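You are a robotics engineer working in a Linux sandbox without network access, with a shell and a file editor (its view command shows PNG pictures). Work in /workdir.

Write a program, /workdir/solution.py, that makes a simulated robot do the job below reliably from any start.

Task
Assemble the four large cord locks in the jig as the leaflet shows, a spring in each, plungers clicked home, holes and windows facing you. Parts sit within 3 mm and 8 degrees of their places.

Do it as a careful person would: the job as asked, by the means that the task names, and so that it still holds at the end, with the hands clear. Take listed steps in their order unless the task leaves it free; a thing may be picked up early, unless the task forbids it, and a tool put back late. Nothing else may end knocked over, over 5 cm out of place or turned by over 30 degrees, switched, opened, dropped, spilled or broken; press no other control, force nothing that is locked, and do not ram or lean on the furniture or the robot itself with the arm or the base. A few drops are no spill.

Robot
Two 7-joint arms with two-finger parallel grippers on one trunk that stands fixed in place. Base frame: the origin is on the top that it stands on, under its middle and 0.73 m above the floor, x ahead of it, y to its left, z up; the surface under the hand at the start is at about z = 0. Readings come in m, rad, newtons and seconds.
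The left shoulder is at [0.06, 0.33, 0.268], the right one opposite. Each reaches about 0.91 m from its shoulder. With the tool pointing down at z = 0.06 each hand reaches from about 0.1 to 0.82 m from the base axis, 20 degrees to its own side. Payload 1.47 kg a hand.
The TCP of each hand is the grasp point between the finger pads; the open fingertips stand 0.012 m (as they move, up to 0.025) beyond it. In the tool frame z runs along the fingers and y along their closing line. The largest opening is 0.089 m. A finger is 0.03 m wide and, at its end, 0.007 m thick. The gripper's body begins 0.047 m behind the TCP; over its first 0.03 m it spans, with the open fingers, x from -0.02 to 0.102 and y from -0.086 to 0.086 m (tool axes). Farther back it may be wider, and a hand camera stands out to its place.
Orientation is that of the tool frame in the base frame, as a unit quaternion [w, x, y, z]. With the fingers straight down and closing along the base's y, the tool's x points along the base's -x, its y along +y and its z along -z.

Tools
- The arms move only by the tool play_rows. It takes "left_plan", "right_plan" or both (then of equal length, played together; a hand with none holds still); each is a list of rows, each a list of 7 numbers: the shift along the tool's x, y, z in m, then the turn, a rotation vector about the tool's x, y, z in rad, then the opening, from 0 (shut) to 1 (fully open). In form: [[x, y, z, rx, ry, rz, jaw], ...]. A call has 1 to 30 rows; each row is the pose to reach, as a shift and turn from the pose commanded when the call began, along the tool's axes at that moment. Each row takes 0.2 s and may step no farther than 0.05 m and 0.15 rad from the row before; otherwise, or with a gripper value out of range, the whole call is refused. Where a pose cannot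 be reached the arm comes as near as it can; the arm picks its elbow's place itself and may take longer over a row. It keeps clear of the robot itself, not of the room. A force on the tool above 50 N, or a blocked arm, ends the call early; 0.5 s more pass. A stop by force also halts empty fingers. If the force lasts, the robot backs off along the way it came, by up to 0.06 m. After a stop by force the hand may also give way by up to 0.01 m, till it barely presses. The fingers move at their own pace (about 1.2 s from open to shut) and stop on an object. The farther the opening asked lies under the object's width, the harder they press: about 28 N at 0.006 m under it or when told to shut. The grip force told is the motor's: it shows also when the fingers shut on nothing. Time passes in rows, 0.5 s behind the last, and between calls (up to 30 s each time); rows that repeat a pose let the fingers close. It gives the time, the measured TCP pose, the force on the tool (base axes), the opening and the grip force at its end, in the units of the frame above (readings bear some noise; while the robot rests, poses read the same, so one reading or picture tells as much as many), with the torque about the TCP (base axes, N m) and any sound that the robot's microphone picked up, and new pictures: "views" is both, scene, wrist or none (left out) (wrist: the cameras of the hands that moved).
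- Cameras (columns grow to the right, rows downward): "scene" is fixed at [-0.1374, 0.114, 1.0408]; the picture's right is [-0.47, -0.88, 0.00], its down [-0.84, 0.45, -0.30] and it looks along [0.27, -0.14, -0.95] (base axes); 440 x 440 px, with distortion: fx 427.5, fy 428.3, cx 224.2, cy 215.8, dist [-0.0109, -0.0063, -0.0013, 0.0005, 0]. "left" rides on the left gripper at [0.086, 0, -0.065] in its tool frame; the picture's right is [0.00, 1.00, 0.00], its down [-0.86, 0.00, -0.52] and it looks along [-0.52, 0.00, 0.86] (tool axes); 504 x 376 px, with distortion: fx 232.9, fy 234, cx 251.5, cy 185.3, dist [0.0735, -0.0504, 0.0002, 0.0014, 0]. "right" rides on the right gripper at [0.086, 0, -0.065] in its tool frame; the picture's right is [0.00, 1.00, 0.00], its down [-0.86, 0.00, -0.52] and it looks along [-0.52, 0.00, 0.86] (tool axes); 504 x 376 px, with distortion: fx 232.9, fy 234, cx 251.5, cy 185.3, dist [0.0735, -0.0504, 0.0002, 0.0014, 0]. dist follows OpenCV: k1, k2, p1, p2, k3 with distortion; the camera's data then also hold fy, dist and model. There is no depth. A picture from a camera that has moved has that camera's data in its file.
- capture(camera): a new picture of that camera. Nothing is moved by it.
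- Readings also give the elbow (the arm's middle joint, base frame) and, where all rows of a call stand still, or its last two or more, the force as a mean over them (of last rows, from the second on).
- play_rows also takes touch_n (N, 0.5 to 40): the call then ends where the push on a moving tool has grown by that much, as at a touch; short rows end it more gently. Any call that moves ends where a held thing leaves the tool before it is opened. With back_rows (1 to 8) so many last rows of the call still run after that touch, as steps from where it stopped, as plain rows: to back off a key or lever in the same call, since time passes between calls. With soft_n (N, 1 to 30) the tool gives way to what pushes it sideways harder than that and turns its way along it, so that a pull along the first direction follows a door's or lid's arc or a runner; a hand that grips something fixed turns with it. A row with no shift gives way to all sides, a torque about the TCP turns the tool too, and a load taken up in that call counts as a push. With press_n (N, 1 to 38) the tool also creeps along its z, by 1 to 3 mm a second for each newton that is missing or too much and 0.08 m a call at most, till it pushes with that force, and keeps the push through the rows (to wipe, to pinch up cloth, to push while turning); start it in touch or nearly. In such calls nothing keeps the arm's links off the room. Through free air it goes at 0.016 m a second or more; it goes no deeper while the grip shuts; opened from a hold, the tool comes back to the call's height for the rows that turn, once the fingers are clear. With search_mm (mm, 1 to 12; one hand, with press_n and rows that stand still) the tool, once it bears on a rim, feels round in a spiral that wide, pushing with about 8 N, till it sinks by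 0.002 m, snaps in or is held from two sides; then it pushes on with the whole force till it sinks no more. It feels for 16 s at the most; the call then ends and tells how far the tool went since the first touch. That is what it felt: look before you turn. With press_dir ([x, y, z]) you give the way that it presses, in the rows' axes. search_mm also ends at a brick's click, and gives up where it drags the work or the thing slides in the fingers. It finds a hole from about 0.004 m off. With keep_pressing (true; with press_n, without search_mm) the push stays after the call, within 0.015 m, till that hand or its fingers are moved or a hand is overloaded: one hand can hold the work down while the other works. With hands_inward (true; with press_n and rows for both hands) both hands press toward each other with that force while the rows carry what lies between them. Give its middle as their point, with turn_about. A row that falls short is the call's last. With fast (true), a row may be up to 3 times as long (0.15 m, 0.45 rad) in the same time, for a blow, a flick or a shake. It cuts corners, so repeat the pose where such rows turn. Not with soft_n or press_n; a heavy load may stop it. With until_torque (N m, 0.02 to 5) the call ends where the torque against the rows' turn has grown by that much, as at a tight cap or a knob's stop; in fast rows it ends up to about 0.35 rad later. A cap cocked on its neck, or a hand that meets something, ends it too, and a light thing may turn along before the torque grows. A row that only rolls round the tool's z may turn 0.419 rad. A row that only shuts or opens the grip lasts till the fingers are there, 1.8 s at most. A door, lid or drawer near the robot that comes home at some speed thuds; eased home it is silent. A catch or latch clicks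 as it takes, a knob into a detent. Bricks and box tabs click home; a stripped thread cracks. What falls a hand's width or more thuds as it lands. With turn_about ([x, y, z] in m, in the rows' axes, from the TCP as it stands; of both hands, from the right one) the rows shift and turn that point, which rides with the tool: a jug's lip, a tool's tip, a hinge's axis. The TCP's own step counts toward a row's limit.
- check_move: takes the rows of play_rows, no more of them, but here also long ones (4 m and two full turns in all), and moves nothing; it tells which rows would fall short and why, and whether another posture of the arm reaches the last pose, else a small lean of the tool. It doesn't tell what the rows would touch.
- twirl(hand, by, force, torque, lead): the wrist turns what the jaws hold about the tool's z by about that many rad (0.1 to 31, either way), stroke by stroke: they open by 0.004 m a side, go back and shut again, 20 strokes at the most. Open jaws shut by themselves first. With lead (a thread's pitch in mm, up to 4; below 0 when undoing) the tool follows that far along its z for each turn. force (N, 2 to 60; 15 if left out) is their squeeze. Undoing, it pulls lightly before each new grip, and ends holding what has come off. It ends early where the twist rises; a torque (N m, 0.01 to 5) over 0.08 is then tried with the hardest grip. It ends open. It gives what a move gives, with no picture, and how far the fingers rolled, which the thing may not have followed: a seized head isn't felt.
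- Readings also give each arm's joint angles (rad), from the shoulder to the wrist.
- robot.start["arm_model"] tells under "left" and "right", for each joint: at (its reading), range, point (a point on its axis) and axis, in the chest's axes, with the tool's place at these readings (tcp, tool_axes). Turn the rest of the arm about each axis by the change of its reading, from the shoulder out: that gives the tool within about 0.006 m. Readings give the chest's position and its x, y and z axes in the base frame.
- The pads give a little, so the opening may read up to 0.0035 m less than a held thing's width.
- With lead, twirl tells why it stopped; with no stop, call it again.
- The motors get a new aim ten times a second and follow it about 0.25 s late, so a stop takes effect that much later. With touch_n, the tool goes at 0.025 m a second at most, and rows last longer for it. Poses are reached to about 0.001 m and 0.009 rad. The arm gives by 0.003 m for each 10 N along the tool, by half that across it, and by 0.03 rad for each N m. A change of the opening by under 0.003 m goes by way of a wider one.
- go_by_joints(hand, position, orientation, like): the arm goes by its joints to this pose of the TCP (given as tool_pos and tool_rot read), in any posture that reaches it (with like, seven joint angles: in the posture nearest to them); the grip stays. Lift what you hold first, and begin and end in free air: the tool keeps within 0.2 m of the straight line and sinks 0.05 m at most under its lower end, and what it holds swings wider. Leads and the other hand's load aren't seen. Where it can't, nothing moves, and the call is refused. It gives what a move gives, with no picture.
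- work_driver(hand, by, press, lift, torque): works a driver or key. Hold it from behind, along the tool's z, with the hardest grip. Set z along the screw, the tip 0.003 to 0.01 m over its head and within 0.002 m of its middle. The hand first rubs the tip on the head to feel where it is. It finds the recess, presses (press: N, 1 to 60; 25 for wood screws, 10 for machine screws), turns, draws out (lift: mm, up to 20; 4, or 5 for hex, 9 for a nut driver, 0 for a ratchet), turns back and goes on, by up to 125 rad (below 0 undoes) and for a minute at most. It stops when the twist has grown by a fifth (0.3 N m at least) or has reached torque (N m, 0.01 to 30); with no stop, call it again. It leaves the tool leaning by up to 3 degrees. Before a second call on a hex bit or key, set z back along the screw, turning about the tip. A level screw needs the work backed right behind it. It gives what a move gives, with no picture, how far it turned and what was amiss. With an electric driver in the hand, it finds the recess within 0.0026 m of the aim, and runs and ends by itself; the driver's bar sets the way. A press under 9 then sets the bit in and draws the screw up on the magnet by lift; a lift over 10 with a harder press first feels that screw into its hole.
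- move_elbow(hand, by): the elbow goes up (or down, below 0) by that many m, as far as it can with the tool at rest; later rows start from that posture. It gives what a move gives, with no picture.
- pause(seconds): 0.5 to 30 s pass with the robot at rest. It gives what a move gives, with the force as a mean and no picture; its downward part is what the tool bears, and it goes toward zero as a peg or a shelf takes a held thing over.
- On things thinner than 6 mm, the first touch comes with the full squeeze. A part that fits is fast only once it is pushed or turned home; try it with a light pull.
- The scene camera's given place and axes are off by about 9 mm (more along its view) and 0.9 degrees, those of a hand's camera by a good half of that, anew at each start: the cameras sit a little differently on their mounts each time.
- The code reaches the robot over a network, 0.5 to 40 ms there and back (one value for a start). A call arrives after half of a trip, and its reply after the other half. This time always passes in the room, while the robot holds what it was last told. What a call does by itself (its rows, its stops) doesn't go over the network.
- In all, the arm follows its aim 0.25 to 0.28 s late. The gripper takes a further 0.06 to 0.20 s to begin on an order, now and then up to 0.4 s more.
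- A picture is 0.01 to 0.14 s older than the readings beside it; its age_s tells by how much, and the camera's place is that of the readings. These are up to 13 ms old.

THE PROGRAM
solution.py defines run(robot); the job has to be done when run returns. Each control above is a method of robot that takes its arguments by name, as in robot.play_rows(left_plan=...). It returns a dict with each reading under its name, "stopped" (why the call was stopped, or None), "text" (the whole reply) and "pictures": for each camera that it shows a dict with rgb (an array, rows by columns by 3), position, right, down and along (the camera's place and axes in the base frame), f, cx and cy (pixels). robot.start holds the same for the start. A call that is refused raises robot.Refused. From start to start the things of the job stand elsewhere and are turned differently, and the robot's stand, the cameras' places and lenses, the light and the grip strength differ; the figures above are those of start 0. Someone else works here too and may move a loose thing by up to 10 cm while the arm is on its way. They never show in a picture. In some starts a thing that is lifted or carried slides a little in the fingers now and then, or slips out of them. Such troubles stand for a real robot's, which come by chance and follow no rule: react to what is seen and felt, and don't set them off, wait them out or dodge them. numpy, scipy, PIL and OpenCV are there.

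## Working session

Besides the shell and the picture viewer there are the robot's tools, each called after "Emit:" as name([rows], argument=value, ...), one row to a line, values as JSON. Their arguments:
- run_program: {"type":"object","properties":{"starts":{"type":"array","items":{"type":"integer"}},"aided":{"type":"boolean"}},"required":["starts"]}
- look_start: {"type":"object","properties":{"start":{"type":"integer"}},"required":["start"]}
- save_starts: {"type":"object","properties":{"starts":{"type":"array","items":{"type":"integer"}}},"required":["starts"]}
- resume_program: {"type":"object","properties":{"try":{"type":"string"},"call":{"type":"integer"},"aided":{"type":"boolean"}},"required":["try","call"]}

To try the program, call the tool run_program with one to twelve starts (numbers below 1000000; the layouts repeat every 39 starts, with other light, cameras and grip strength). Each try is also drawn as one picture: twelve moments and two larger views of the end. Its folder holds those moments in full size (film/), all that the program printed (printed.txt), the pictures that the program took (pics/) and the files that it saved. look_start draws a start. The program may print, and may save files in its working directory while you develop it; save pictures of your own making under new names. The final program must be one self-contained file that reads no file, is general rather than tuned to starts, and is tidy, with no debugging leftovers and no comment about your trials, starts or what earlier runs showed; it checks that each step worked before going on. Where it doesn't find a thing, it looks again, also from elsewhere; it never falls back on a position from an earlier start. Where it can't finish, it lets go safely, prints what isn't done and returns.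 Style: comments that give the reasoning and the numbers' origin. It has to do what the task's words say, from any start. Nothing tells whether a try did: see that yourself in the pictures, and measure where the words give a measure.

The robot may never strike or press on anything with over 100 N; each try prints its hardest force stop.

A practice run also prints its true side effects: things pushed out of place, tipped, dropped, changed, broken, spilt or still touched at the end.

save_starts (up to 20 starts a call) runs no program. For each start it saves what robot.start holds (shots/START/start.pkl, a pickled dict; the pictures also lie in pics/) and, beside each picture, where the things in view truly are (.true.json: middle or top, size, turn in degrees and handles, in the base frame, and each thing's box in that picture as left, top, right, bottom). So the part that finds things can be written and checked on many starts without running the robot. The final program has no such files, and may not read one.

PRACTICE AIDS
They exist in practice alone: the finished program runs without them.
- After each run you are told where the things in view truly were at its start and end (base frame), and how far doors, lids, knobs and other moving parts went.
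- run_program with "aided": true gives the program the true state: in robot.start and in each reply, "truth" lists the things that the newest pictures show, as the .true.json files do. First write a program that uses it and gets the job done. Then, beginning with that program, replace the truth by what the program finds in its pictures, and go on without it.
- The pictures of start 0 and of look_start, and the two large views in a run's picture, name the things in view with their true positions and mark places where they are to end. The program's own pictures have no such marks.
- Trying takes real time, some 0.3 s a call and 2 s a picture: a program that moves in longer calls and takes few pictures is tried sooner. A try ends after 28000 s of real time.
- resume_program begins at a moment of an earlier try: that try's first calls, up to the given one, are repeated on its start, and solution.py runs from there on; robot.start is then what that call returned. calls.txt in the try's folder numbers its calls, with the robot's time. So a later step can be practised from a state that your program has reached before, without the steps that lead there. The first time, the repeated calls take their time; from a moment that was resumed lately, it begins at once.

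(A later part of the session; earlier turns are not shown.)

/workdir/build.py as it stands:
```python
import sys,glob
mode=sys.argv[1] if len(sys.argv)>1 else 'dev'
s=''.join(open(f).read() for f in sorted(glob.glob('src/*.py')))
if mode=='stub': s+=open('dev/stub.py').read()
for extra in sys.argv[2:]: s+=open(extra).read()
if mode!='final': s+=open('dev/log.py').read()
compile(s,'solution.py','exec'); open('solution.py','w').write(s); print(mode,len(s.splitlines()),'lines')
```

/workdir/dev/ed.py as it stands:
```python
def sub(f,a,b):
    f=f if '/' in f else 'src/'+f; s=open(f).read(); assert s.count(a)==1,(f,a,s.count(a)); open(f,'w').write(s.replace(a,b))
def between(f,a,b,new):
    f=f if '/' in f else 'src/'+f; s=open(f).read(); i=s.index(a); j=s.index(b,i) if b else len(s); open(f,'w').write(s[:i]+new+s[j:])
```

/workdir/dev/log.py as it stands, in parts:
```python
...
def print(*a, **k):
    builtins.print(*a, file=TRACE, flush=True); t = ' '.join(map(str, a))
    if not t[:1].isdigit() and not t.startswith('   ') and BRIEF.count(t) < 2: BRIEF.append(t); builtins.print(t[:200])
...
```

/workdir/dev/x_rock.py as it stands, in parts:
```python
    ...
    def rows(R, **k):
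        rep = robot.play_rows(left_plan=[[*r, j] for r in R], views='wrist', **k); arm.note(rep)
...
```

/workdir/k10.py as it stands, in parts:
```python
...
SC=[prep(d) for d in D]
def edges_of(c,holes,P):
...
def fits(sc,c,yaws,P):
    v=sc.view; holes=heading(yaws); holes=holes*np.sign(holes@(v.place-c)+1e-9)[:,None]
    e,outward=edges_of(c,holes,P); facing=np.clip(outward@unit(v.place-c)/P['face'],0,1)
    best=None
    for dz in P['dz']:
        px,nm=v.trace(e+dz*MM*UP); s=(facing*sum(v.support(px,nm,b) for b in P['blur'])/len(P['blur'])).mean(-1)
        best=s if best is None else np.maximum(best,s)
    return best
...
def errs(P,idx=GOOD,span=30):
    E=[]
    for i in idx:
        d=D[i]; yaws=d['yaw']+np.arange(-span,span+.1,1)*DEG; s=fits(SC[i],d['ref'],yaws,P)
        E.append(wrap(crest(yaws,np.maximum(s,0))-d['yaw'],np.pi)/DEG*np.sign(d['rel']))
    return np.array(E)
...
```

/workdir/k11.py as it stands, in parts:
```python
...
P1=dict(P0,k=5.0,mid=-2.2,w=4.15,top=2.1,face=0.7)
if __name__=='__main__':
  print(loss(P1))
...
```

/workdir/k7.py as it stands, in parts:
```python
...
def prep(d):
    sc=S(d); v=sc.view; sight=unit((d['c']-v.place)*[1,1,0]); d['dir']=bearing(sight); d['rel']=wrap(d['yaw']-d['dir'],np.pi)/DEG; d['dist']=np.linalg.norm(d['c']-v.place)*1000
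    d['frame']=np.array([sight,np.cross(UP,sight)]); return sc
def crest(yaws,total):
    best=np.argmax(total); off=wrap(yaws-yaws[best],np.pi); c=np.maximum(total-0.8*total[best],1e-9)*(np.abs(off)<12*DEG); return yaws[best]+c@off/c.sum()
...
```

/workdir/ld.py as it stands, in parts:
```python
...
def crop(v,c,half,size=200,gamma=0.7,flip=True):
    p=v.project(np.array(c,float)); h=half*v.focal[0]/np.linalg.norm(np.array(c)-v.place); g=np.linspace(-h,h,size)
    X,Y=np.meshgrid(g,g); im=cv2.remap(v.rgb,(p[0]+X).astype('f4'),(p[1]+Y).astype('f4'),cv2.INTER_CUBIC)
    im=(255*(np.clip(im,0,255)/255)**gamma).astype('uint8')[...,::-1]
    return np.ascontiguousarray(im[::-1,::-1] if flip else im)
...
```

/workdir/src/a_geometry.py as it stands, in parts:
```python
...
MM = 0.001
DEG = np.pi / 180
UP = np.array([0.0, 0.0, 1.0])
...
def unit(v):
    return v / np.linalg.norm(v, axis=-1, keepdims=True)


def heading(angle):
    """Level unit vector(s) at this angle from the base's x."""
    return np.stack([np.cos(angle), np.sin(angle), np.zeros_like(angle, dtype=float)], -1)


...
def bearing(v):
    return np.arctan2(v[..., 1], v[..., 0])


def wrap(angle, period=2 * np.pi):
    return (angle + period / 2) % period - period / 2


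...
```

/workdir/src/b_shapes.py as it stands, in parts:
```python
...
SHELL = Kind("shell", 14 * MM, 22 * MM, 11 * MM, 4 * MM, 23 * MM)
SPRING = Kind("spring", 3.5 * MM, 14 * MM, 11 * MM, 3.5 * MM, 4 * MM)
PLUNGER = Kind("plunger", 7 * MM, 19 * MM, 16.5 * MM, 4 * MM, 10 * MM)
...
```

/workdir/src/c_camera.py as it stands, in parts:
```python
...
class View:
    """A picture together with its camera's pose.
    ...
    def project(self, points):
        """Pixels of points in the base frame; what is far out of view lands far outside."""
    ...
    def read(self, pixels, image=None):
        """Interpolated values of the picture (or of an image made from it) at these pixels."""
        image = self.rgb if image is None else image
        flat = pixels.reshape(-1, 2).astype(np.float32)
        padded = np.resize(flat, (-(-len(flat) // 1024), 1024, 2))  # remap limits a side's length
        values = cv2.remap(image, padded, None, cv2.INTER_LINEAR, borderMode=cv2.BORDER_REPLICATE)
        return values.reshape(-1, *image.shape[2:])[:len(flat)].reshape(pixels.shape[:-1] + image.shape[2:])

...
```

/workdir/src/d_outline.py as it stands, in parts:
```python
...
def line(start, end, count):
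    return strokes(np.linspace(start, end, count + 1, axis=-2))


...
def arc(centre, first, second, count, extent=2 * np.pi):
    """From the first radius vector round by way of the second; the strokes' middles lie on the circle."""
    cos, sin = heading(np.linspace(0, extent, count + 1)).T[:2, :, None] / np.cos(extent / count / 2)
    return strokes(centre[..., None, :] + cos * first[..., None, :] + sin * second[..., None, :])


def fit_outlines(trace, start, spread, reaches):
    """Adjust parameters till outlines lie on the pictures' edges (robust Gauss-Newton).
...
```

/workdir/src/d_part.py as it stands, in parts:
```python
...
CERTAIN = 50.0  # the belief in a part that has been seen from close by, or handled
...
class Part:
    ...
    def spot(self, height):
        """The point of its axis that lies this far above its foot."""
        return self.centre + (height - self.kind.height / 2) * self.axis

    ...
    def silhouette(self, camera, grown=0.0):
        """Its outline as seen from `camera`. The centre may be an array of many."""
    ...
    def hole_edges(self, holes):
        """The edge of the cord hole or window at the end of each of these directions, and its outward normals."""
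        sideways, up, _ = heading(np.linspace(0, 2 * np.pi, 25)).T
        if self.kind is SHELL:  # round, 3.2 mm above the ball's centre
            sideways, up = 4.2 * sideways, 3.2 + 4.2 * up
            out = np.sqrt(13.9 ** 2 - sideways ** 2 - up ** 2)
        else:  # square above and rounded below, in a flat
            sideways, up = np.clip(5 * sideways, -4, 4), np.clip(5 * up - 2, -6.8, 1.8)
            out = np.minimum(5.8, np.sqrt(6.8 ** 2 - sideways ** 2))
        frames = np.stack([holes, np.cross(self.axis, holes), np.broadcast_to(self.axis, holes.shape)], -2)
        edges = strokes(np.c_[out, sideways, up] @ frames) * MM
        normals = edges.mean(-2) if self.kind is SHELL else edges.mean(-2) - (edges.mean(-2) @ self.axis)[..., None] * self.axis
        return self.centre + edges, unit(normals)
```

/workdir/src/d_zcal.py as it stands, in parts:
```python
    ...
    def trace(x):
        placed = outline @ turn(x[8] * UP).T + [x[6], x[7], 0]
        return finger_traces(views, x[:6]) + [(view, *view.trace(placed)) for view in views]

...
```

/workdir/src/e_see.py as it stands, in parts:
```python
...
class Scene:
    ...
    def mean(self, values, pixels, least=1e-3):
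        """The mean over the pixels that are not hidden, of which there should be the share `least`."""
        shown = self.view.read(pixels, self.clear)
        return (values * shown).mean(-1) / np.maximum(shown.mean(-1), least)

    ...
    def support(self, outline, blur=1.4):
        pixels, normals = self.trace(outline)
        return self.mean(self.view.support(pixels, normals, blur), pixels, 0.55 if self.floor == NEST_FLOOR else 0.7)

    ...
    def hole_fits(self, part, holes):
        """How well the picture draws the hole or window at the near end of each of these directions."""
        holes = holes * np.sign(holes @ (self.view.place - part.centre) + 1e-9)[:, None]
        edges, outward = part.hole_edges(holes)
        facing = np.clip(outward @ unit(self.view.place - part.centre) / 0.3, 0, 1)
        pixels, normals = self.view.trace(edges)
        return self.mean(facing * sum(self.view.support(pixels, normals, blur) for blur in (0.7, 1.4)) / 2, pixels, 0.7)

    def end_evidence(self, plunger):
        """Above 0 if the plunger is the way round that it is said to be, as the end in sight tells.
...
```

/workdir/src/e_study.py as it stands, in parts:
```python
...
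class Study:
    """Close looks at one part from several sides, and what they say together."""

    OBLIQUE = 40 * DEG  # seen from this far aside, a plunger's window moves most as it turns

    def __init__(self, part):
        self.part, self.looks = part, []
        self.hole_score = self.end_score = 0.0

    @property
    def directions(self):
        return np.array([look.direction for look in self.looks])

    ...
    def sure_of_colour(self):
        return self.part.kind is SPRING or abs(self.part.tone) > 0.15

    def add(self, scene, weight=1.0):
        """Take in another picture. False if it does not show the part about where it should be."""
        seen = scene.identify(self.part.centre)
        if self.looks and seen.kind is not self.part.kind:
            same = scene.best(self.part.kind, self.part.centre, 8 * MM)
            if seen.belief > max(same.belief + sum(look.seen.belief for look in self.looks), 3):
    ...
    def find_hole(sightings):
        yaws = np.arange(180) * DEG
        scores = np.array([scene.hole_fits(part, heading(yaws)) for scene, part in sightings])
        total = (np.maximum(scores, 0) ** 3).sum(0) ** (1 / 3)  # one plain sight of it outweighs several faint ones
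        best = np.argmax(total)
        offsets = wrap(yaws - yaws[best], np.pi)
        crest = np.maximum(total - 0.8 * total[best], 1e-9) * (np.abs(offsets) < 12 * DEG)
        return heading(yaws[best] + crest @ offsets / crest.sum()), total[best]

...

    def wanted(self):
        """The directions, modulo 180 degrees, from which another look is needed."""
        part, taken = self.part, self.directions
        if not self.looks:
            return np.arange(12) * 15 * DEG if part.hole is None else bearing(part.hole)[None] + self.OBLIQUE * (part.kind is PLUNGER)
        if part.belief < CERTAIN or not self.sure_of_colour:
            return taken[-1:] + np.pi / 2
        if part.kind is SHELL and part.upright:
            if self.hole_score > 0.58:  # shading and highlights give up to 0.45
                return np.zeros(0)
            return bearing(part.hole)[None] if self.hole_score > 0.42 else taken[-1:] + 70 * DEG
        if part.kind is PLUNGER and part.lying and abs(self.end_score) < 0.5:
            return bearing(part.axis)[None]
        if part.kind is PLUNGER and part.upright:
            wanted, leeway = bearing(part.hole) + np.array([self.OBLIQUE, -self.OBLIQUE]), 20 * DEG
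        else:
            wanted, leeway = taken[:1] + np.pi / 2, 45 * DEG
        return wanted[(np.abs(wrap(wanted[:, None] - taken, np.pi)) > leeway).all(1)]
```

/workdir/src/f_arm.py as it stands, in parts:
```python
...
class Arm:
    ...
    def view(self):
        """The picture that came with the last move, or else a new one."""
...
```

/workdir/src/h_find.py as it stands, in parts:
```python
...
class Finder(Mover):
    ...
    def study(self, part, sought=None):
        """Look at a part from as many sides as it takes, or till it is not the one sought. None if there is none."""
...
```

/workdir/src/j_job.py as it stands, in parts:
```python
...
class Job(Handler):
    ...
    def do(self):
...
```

View /workdir/v/a.png

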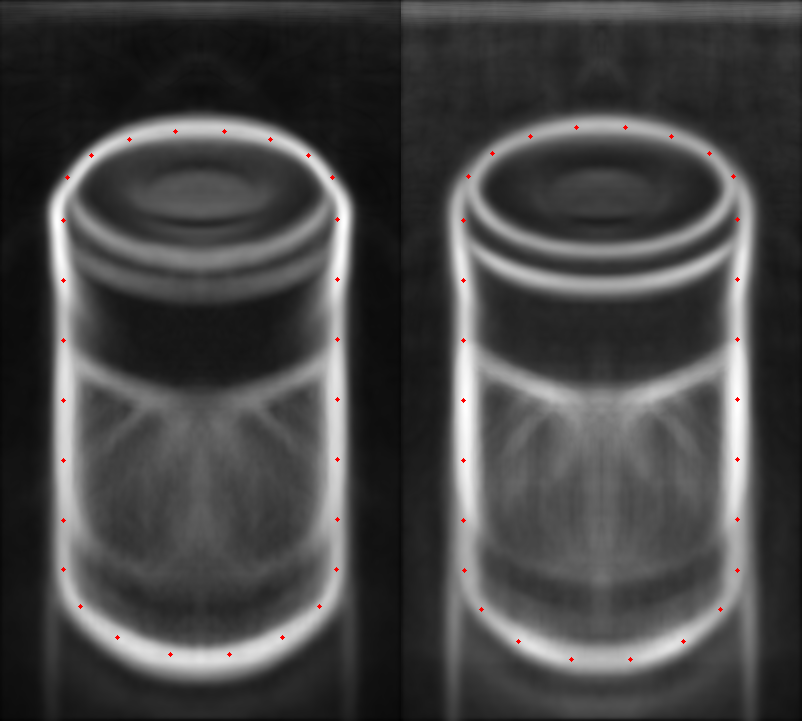

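```bash
cd /workdir && cat > k13.py <<'EOF'
from k11 import *
import itertools, collections
P2=dict(P1,blur=(0.7,1.0))
G=collections.defaultdict(list)
def curves(P):
    for d,sc in zip(D,SC): d['s']=fits(sc,d['ref'],YAWS,P)
for d in D:
    if d['belief']>-3 and np.linalg.norm((d['ref']-d['c'])[:2])<0.005: G[d['id']].append(d)
def comb(looks,how):
    S=np.maximum(np.array([d['s'] for d in looks]),0)
    t3=(S**3).sum(0)**(1/3)
    if how=='n3': return crest(YAWS,t3)
    if how=='sum': return crest(YAWS,S.sum(0))
    if how=='n2': return crest(YAWS,np.sqrt((S**2).sum(0)))
    y0=YAWS[np.argmax(t3)]; near=np.abs(wrap(YAWS-y0,np.pi))<12*DEG
    each=np.array([wrap(crest(YAWS,s*near)-y0,np.pi) for s in S]); w=(S*near).max(1)
    if how=='mean': return y0+each@w**2/(w**2).sum()
    if how=='mean3': return y0+each@w**3/(w**3).sum()
    if how=='median':
        w=w**2; o=np.argsort(each); cw=(np.cumsum(w[o])-w[o]/2)/w.sum(); return y0+np.interp(0.5,cw,each[o])
def report(name,sets):
    print(name,len(sets),len({s[0]['id'] for s in sets}))
    for how in ('n3','n2','sum','mean','median'):
        e=np.array([wrap(comb(s,how)-s[0]['yaw'],np.pi)/DEG for s in sets]); print('   %6s'%how,np.sqrt(np.mean(np.minimum(e**2,100))).round(2),np.percentile(np.abs(e),[50,90,97,99,100]).round(1))
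if __name__=='__main__':
    curves(P2)
    print(collections.Counter(len(g) for g in G.values()))
    def pick(g,lo,hi): return [d for d in g if not d['hover'] and lo<=d['rel']<hi]
    report('+-(33..50)',[[a,b] for g in G.values() for a in pick(g,33,50) for b in pick(g,-50,-33)])
    report('+-(15..36)',[[a,b] for g in G.values() for a in pick(g,15,36) for b in pick(g,-36,-15)])
    report('any 2 <45',[list(c) for g in G.values() for c in itertools.combinations(pick(g,-45,45),2)])
    report('any 3 <45',[list(c) for g in G.values() for c in itertools.combinations(pick(g,-45,45),3)])
    report('any 4 <45',[list(c) for g in G.values() for c in itertools.combinations(pick(g,-45,45),4)])
    report('all',[g for g in G.values() if len(pick(g,-45,45))>1])
EOF
python k13.py
```

```text
Counter({3: 22, 4: 14, 2: 13, 11: 7, 13: 7, 5: 5, 14: 5, 12: 5, 7: 3, 8: 2, 9: 2, 6: 1, 15: 1, 1: 1})
+-(33..50) 101 53
       n3 1.54 [0.7 2.1 4.3 4.8 6.8]
       n2 1.4 [0.8 2.1 3.1 4.4 6.3]
      sum 1.4 [0.8 2.  3.6 4.5 5.8]
     mean 1.48 [0.9 2.5 3.5 4.4 6.3]
   median 1.48 [0.9 2.5 3.5 4.4 6.3]
+-(15..36) 97 33
       n3 1.75 [0.9 2.6 5.2 5.8 6.2]
       n2 1.63 [0.9 2.5 4.1 5.2 6.2]
      sum 1.54 [0.9 2.2 3.3 5.2 6.2]
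     mean 1.6 [0.9 2.5 3.5 5.6 6.2]
   median 1.6 [0.9 2.5 3.5 5.6 6.2]
any 2 <45 745 72
       n3 1.86 [ 0.9  2.7  5.6  6.7 17.5]
       n2 1.82 [ 0.9  2.6  5.4  6.3 16.8]
      sum 1.77 [ 0.9  2.6  5.1  5.9 11.8]
     mean 1.89 [ 0.9  2.9  5.3  6.5 16.9]
   median 1.89 [ 0.9  2.9  5.3  6.5 16.9]
any 3 <45 1295 41
       n3 1.55 [0.8 1.9 4.9 6.1 6.8]
       n2 1.48 [0.7 1.9 4.5 5.9 6.8]
      sum 1.45 [0.7 2.  4.2 5.5 6.8]
     mean 1.64 [0.8 2.3 4.6 6.2 8.2]
   median 1.67 [0.9 2.2 4.9 6.4 8.5]
any 4 <45 1597 32
       n3 1.36 [0.7 1.5 4.1 5.8 6.7]
       n2 1.32 [0.6 1.5 4.1 5.6 6.5]
      sum 1.28 [0.6 1.5 3.9 5.2 6.5]
     mean 1.48 [0.8 1.7 4.6 6.  7.6]
   median 1.54 [0.8 1.8 4.8 6.3 8.1]
all 72 72
       n3 1.29 [0.6 2.5 3.4 3.6 3.8]
       n2 1.14 [0.6 2.1 3.  3.2 3.3]
      sum 1.2 [0.7 2.1 3.1 3.2 3.5]
     mean 1.24 [0.8 2.  2.9 3.4 4.1]
   median 1.26 [0.8 1.6 3.2 3.6 3.8]
```

```bash
cd /workdir && cat > k14.py <<'EOF'
from k13 import *
curves(P2)
L=[]
for k,g in G.items():
    s=[d for d in g if not d['hover'] and abs(d['rel'])<45]
    if len(s)<3: continue
    e=[wrap(comb(list(c),'n2')-g[0]['yaw'],np.pi)/DEG for c in itertools.combinations(s,3)]
    L.append((np.abs(e).max(),k,s))
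L.sort(key=lambda x:-x[0]); rows=[]
def overlay(d,yaw,size=160):
    v=View(d['pic'],d['mount'],d['opening']); c=d['ref']; half=0.013; im=crop(v,c,half,size,flip=False); p=v.project(c); h=half*v.focal[0]/np.linalg.norm(c-v.place)
    def draw(pts,col):
        for q in (v.project(pts)-p+h)/(2*h)*(size-1): cv2.circle(im,tuple(q.round().astype(int)),1,col,-1)
    draw(Part(PLUNGER,c).silhouette(v.place).mean(-2),(0,255,0))
    hole=heading(yaw); hole=hole*np.sign(hole@(v.place-c)); draw(edges_of(c,hole[None],P1)[0][0].mean(-2),(0,0,255))
    return np.ascontiguousarray(im[::-1,::-1])
for m,k,s in L[:6]:
    print(round(m,1),k[0],[(round(d['rel']),round(wrap(comb([d],'n2')-d['yaw'],np.pi)/DEG,1),round(float(d['s'].max()),2)) for d in s])
    r=[overlay(d,d['yaw']) for d in s[:8]]
    while len(r)<8: r.append(np.zeros_like(r[0]))
    rows.append(np.hstack(r))
cv2.imwrite('v/a.png',np.vstack(rows))
EOF
python k14.py | sed 's/np.float64//g'
```

```text
6.8 026_start75 [(33, (-1.6), 0.16), (-4, (-11.0), 0.45), (-18, (-0.5), 0.45), (37, (-7.3), 0.42), (25, (-6.4), 0.51), (-4, (-3.0), 0.5), (-19, (-5.9), 0.54), (-44, (-3.5), 0.24)]
5.9 026_start75 [(44, (-1.8), 0.43), (27, (0.2), 0.5), (2, (8.6), 0.49), (-22, (-2.4), 0.55), (-40, (1.9), 0.45), (41, (-0.1), 0.51), (27, (0.3), 0.55), (0, (-5.5), 0.44)]
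5.2 026_start81 [(43, (-4.3), 0.38), (29, (3.3), 0.45), (6, (8.3), 0.58), (-24, (-7.3), 0.52), (-41, (-2.8), 0.42)]
4.4 026_start80 [(37, (0.9), 0.39), (18, (6.9), 0.61), (4, (4.3), 0.65), (-27, (-4.0), 0.49)]
4.1 026_start74 [(21, (0.1), 0.65), (4, (-18.0), 0.39), (-30, (6.4), 0.38), (-36, (1.6), 0.24), (43, (-1.5), 0.36), (26, (-1.7), 0.49), (-6, (-0.5), 0.69)]
3.6 026_start76 [(41, (-6.9), 0.18), (21, (-3.4), 0.25), (-4, (-3.0), 0.48), (-21, (0.8), 0.53), (-43, (-1.6), 0.4), (41, (1.3), 0.43), (30, (-0.3), 0.44)]
```

View /workdir/v/a.png

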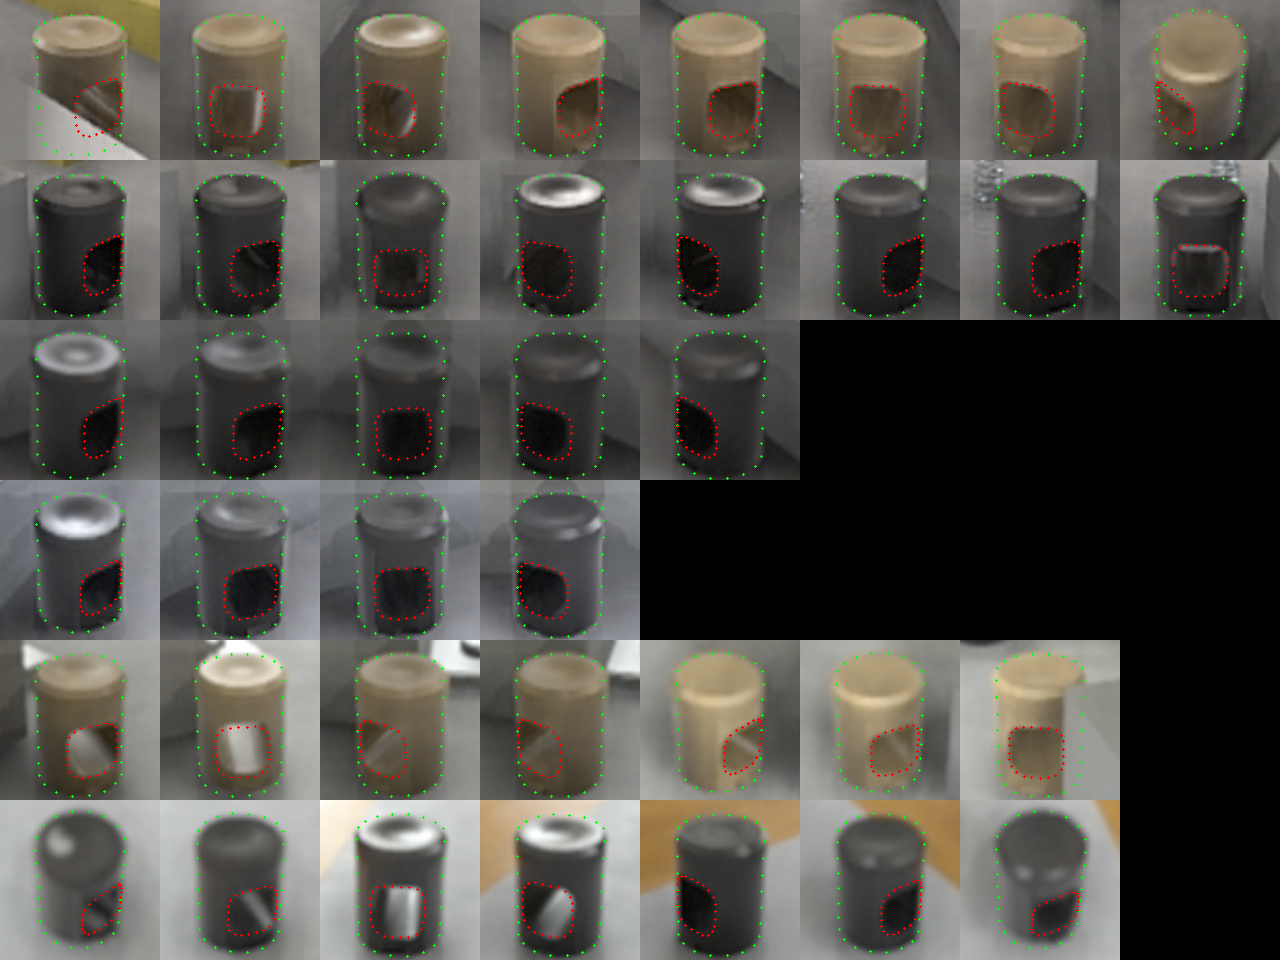

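```bash
cd /workdir && cat > k15.py <<'EOF'
from k13 import *
def refined(sc,c,Q):
    v=sc.view
    def outline(x):
        p=Part(PLUNGER,c+[*x,0]); sight=unit(v.place-p.centre); side=unit(np.cross(UP,sight)); near=np.cross(side,UP)
        if Q['own']:
            foot,neck,cap,top=p.spot(0),p.spot(13*MM),p.spot(Q['capz']*MM),p.spot(Q['topz']*MM); rb,rc,rt=Q['rb']*MM,Q['rc']*MM,Q['rt']*MM
            o=[arc(top,rt*side,-rt*near,Q['nt'],np.pi),arc(foot,rb*side,rb*near,Q['nfoot'],np.pi)]
            for s in (-1,1):
                if Q['ns']: o.append(line(foot+s*rb*side,neck+s*rb*side,Q['ns']))
                if Q['nc']: o.append(line(neck+s*rb*side+MM*UP,cap+s*rc*side,Q['nc']))
        else: o=[p.silhouette(v.place)]
        if Q['n1']: o.append(arc(p.spot(Q['topz']*MM),Q['rt']*MM*side,Q['rt']*MM*near,Q['n1'],np.pi))
        if Q['n2']: o.append(arc(p.spot(Q['capz']*MM),Q['rc']*MM*side,Q['rc']*MM*near,Q['n2'],np.pi))
        return np.concatenate(o)
    x=fit_outlines(lambda x:[(v,*v.trace(outline(x)))],np.zeros(2),[2*MM,2*MM],Q['reach'])
    return c+[*x,0]
Q0=dict(own=0,n1=0,n2=0,topz=19,rt=6.3,capz=17.5,rc=7.2,rb=6.8,nt=8,nfoot=8,ns=4,nc=2,reach=(2,1.5,1.5))
def qloss(Q):
    for i in GOOD: D[i]['ref']=refined(SC[i],D[i]['opt'],Q)
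    e=errs(P2); return round(np.mean(np.sqrt(np.minimum(e**2,100)+1)),3),(np.abs(e)>4.5).sum()
if __name__=='__main__':
    print(qloss(Q0))
    for ch in [dict(n1=8),dict(n2=8),dict(n1=8,n2=8),dict(n1=16,n2=16),dict(own=1),dict(own=1,n1=8,n2=8),dict(own=1,n1=12,n2=12,nt=12),dict(own=1,n1=12,n2=12,nt=12,ns=0),dict(own=1,n1=12,n2=12,nt=12,ns=2),dict(own=1,n1=12,n2=12,nt=12,ns=2,reach=(2,1.5,1))]:
        print(ch,qloss(dict(Q0,**ch)),flush=True)
EOF
time python k15.py | sed 's/np.float64//g;s/np.int64//g'
```

```text
((2.241), (30))
{'n1': 8} ((2.288), (26))
{'n2': 8} ((2.223), (29))
{'n1': 8, 'n2': 8} ((2.271), (29))
{'n1': 16, 'n2': 16} ((2.387), (33))
{'own': 1} ((2.405), (31))
{'own': 1, 'n1': 8, 'n2': 8} ((2.457), (35))
{'own': 1, 'n1': 12, 'n2': 12, 'nt': 12} ((2.721), (43))
{'own': 1, 'n1': 12, 'n2': 12, 'nt': 12, 'ns': 0} ((2.735), (45))
{'own': 1, 'n1': 12, 'n2': 12, 'nt': 12, 'ns': 2} ((2.752), (46))
{'own': 1, 'n1': 12, 'n2': 12, 'nt': 12, 'ns': 2, 'reach': (2, 1.5, 1)} ((2.694), (45))
real	0m30.220s
user	0m29.569s
sys	0m0.639s
```

```bash
cd /workdir && mkdir -p old/c6 && cp src/*.py old/c6/ && cat > /tmp/e.py <<'EOF'
import sys; sys.path.insert(0,'dev')
from ed import *
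sub('d_part.py','''            sideways, up = np.clip(5 * sideways, -4, 4), np.clip(5 * up - 2, -6.8, 1.8)
            out = np.minimum(5.8, np.sqrt(6.8 ** 2 - sideways ** 2))
''','''            sideways, up = np.clip(5 * sideways, -4.15, 4.15), np.clip(5 * up - 2.2, -6.8, 2.1)
            out = np.minimum(5.8, np.sqrt(6.85 ** 2 - sideways ** 2))
''')
sub('e_see.py','''        facing = np.clip(outward @ unit(self.view.place - part.centre) / 0.3, 0, 1)
        pixels, normals = self.view.trace(edges)
        return self.mean(facing * sum(self.view.support(pixels, normals, blur) for blur in (0.7, 1.4)) / 2, pixels, 0.7)
''','''        # A window's far edge counts little, as it runs together with the plunger's outline.
        fading, blurs = (0.3, (0.7, 1.4)) if part.kind is SHELL else (0.7, (0.7, 1.0))
        facing = np.clip(outward @ unit(self.view.place - part.centre) / fading, 0, 1)
        pixels, normals = self.view.trace(edges)
        return self.mean(facing * sum(self.view.support(pixels, normals, blur) for blur in blurs) / 2, pixels, 0.7)
''')
EOF
python /tmp/e.py && grep -n "wanted\|hole_score\|find_hole" src/*.py dev/*.py | grep -v "^src/e_study"; grep -n "def wrap" -A4 src/a_geometry.py
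```

```text
src/h_find.py:161:        while len(study.looks) < 5 and len(study.wanted()):
src/h_find.py:192:        """Bring a camera close to the part, as nearly as can be along a wanted direction; tell whose, or None."""
src/h_find.py:193:        part, wanted = study.part, study.wanted()
src/h_find.py:195:        options = grid(np.arange(len(self.STANCES)), wanted[0] + np.arange(36) * 10 * DEG)
src/h_find.py:198:        aside = np.abs(wrap(yaws[:, None] - wanted, np.pi)).min(1)
src/i_handle.py:188:            if study.part.upright and not len(study.wanted()) and self.pick(self.main, study, self.jig_grasps(study.part, nest)):
dev/log.py:67:_after(Study, 'add', lambda s, r, *a: (f"seen {_say(s.looks[-1].seen)} -> {_say(s.part)} hs{s.hole_score:.2f} es{s.end_score:.2f}" if r else 'NOT SEEN'))
46:def wrap(angle, period=2 * np.pi):
47-    return (angle + period / 2) % period - period / 2
48-
49-
50-def at_height(point, z):
```

```bash
cd /workdir && cat > /tmp/e.py <<'EOF'
import sys; sys.path.insert(0,'dev')
from ed import *
sub('e_study.py','''    OBLIQUE = 40 * DEG  # seen from this far aside, a plunger's window moves most as it turns
''','''    # A plunger's window is seen best from a little aside: head-on, reflections inside it mislead. Light from one
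    # side shifts the fitted outline, which turns the window one way at one end and the other way at the other.
    WINDOW_VIEWS = np.array([33, -33, 213, 147]) * DEG
''')
sub('e_study.py','''        return self.part.kind is SPRING or abs(self.part.tone) > 0.15
''','''        return self.part.kind is SPRING or abs(self.part.tone) > 0.15

    @property
    def suffices(self):
        """Is the part known well enough to be put in? In a tight place, two views of a window will do."""
        return self.sure_of_colour and len(self.wanted()) <= 2 * (self.part.kind is PLUNGER)
''')
sub('e_study.py','''        total = (np.maximum(scores, 0) ** 3).sum(0) ** (1 / 3)  # one plain sight of it outweighs several faint ones
''','''        power = 3 if sightings[0][1].kind is SHELL else 2  # one plain sight of it outweighs several faint ones
        total = np.linalg.norm(np.maximum(scores, 0), power, axis=0)
''')
s=open('src/e_study.py').read(); i=s.index('    def wanted(self):')
s=s[:i]+'''    def wanted(self):
        """The directions from one of which another look is needed."""
        part, taken, both_ways = self.part, self.directions, np.array([0, np.pi])

        def lacking(directions, leeway, period):
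            return directions[(np.abs(wrap(directions[:, None] - taken, period)) > leeway).all(1)]

        if not self.looks and part.hole is None:
            return np.arange(24) * 15 * DEG
        if self.looks and (part.belief < CERTAIN or not self.sure_of_colour):
            return taken[-1] + np.pi / 2 + both_ways
        if part.kind is PLUNGER and part.upright:
            return lacking(bearing(part.hole) + self.WINDOW_VIEWS, 17 * DEG, 2 * np.pi)
        if part.kind is SHELL and part.upright:
            if self.hole_score > 0.58:  # shading and highlights give up to 0.45
                return np.zeros(0)
            return both_ways + (bearing(part.hole) if self.hole_score > 0.42 or not self.looks else taken[-1] + 70 * DEG)
        if part.kind is PLUNGER and part.lying and abs(self.end_score) < 0.5:
            return bearing(part.axis) + both_ways
        return lacking(taken[0] + np.pi / 2 + both_ways, 45 * DEG, np.pi)
'''
open('src/e_study.py','w').write(s)
sub('h_find.py','while len(study.looks) < 5 and','while len(study.looks) < 6 and')
sub('h_find.py','aside = np.abs(wrap(yaws[:, None] - wanted, np.pi)).min(1)','aside = np.abs(wrap(yaws[:, None] - wanted)).min(1)')
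sub('i_handle.py','study.part.upright and not len(study.wanted()) and','study.part.upright and study.suffices and')
EOF
python /tmp/e.py; grep -n "hole=\|\.hole =" src/*.py
```

```text
src/d_part.py:61:                       hole=None if self.hole is None else axes @ self.hole)
src/e_study.py:93:            self.part = replace(self.part, axis=-self.part.axis, hole=None)
src/j_job.py:72:        shell = replace(nest.parts[SHELL], hole=heading(self.bench.yaw))
```

```bash
cd /workdir && python - <<'EOF'
import sys; sys.path.insert(0,'dev')
from ed import *
sub('e_study.py','if not self.looks and part.hole is None:','if not self.looks and (part.hole is None or not part.upright):')
EOF
cat > k16.py <<'EOF'
from k7 import *
import collections
G=collections.defaultdict(list); R=[]
for d in D:
    sc=prep(d)
    if d['belief']>-3 and np.linalg.norm((d['ref']-d['c'])[:2])<0.005:
        p=Part(PLUNGER,d['ref'],tone=d['tone']); G[d['id']].append((sc,p,d))
        if not d['hover']:
            a=Study.find_hole([(sc,p)])[1]; b=Study.find_hole([(sc,replace(p,axis=-UP))])[1]; R.append([abs(d['rel']),3*(a-b)+0.3,sc.end_evidence(p)])
R=np.array(R)
for lo,hi in ((0,20),(20,50),(50,90)):
    m=(R[:,0]>=lo)&(R[:,0]<hi); print(lo,m.sum(),np.percentile(R[m,1],[1,5,25,50,75]).round(2),np.percentile(R[m,2],[1,5,25,50]).round(2),((R[m,1]+R[m,2])<0).mean().round(3))
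E=[];F=[]
for g in G.values():
    if sum(abs(d['rel'])<50 and not d['hover'] for _,_,d in g)<2: continue
    s=[(a,b) for a,b,_ in g]; h,a=Study.find_hole(s); b=Study.find_hole([(sc,replace(p,axis=-UP)) for sc,p in s])[1]
    E.append(wrap(bearing(h)-g[0][2]['yaw'],np.pi)/DEG); F.append(3*(a-b)+0.3+sum(sc.end_evidence(p) for sc,p in s))
print(len(E),np.percentile(np.abs(E),[50,90,97,100]).round(1),np.sort(F)[:5].round(2))
EOF
python k16.py
```

```text
0 79 [0.27 0.6  0.95 1.17 1.4 ] [-0.23 -0.04  0.26  0.41] 0.0
20 279 [0.14 0.31 0.55 0.76 1.01] [-0.15 -0.03  0.27  0.48] 0.0
50 132 [-0.29 -0.11  0.11  0.28  0.43] [-0.13  0.08  0.28  0.45] 0.023
76 [0.7 2.1 3.1 3.3] [0.98 1.12 1.28 1.44 1.52]
```

```bash
cd /workdir && cat dev/x_say.py && python build.py dev dev/x_say.py && python -c "import solution"
```

```text
_see_spring = see_spring
def see_spring(view, nest):
    s = _see_spring(view, nest); t = [t['tilt'] for t in lock_truth(view.picture) if 'spring' in t['name'] and level_distance(t['centre'], nest.centre) < 0.012]
    print('SPRING' if not (s and s.upright and t in ([0], [1], [])) else '      spring', nest.number, s and ('upright' if s.upright else 'leans'), t); return s
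_see_plunger = see_plunger
def see_plunger(scene, nest):
    s = _see_plunger(scene, nest); print('      plunger', nest.number, s and round(s.centre[2] * 1000 - 36.5, 2)); return s
LIMIT = 3300
dev 2153 lines
```

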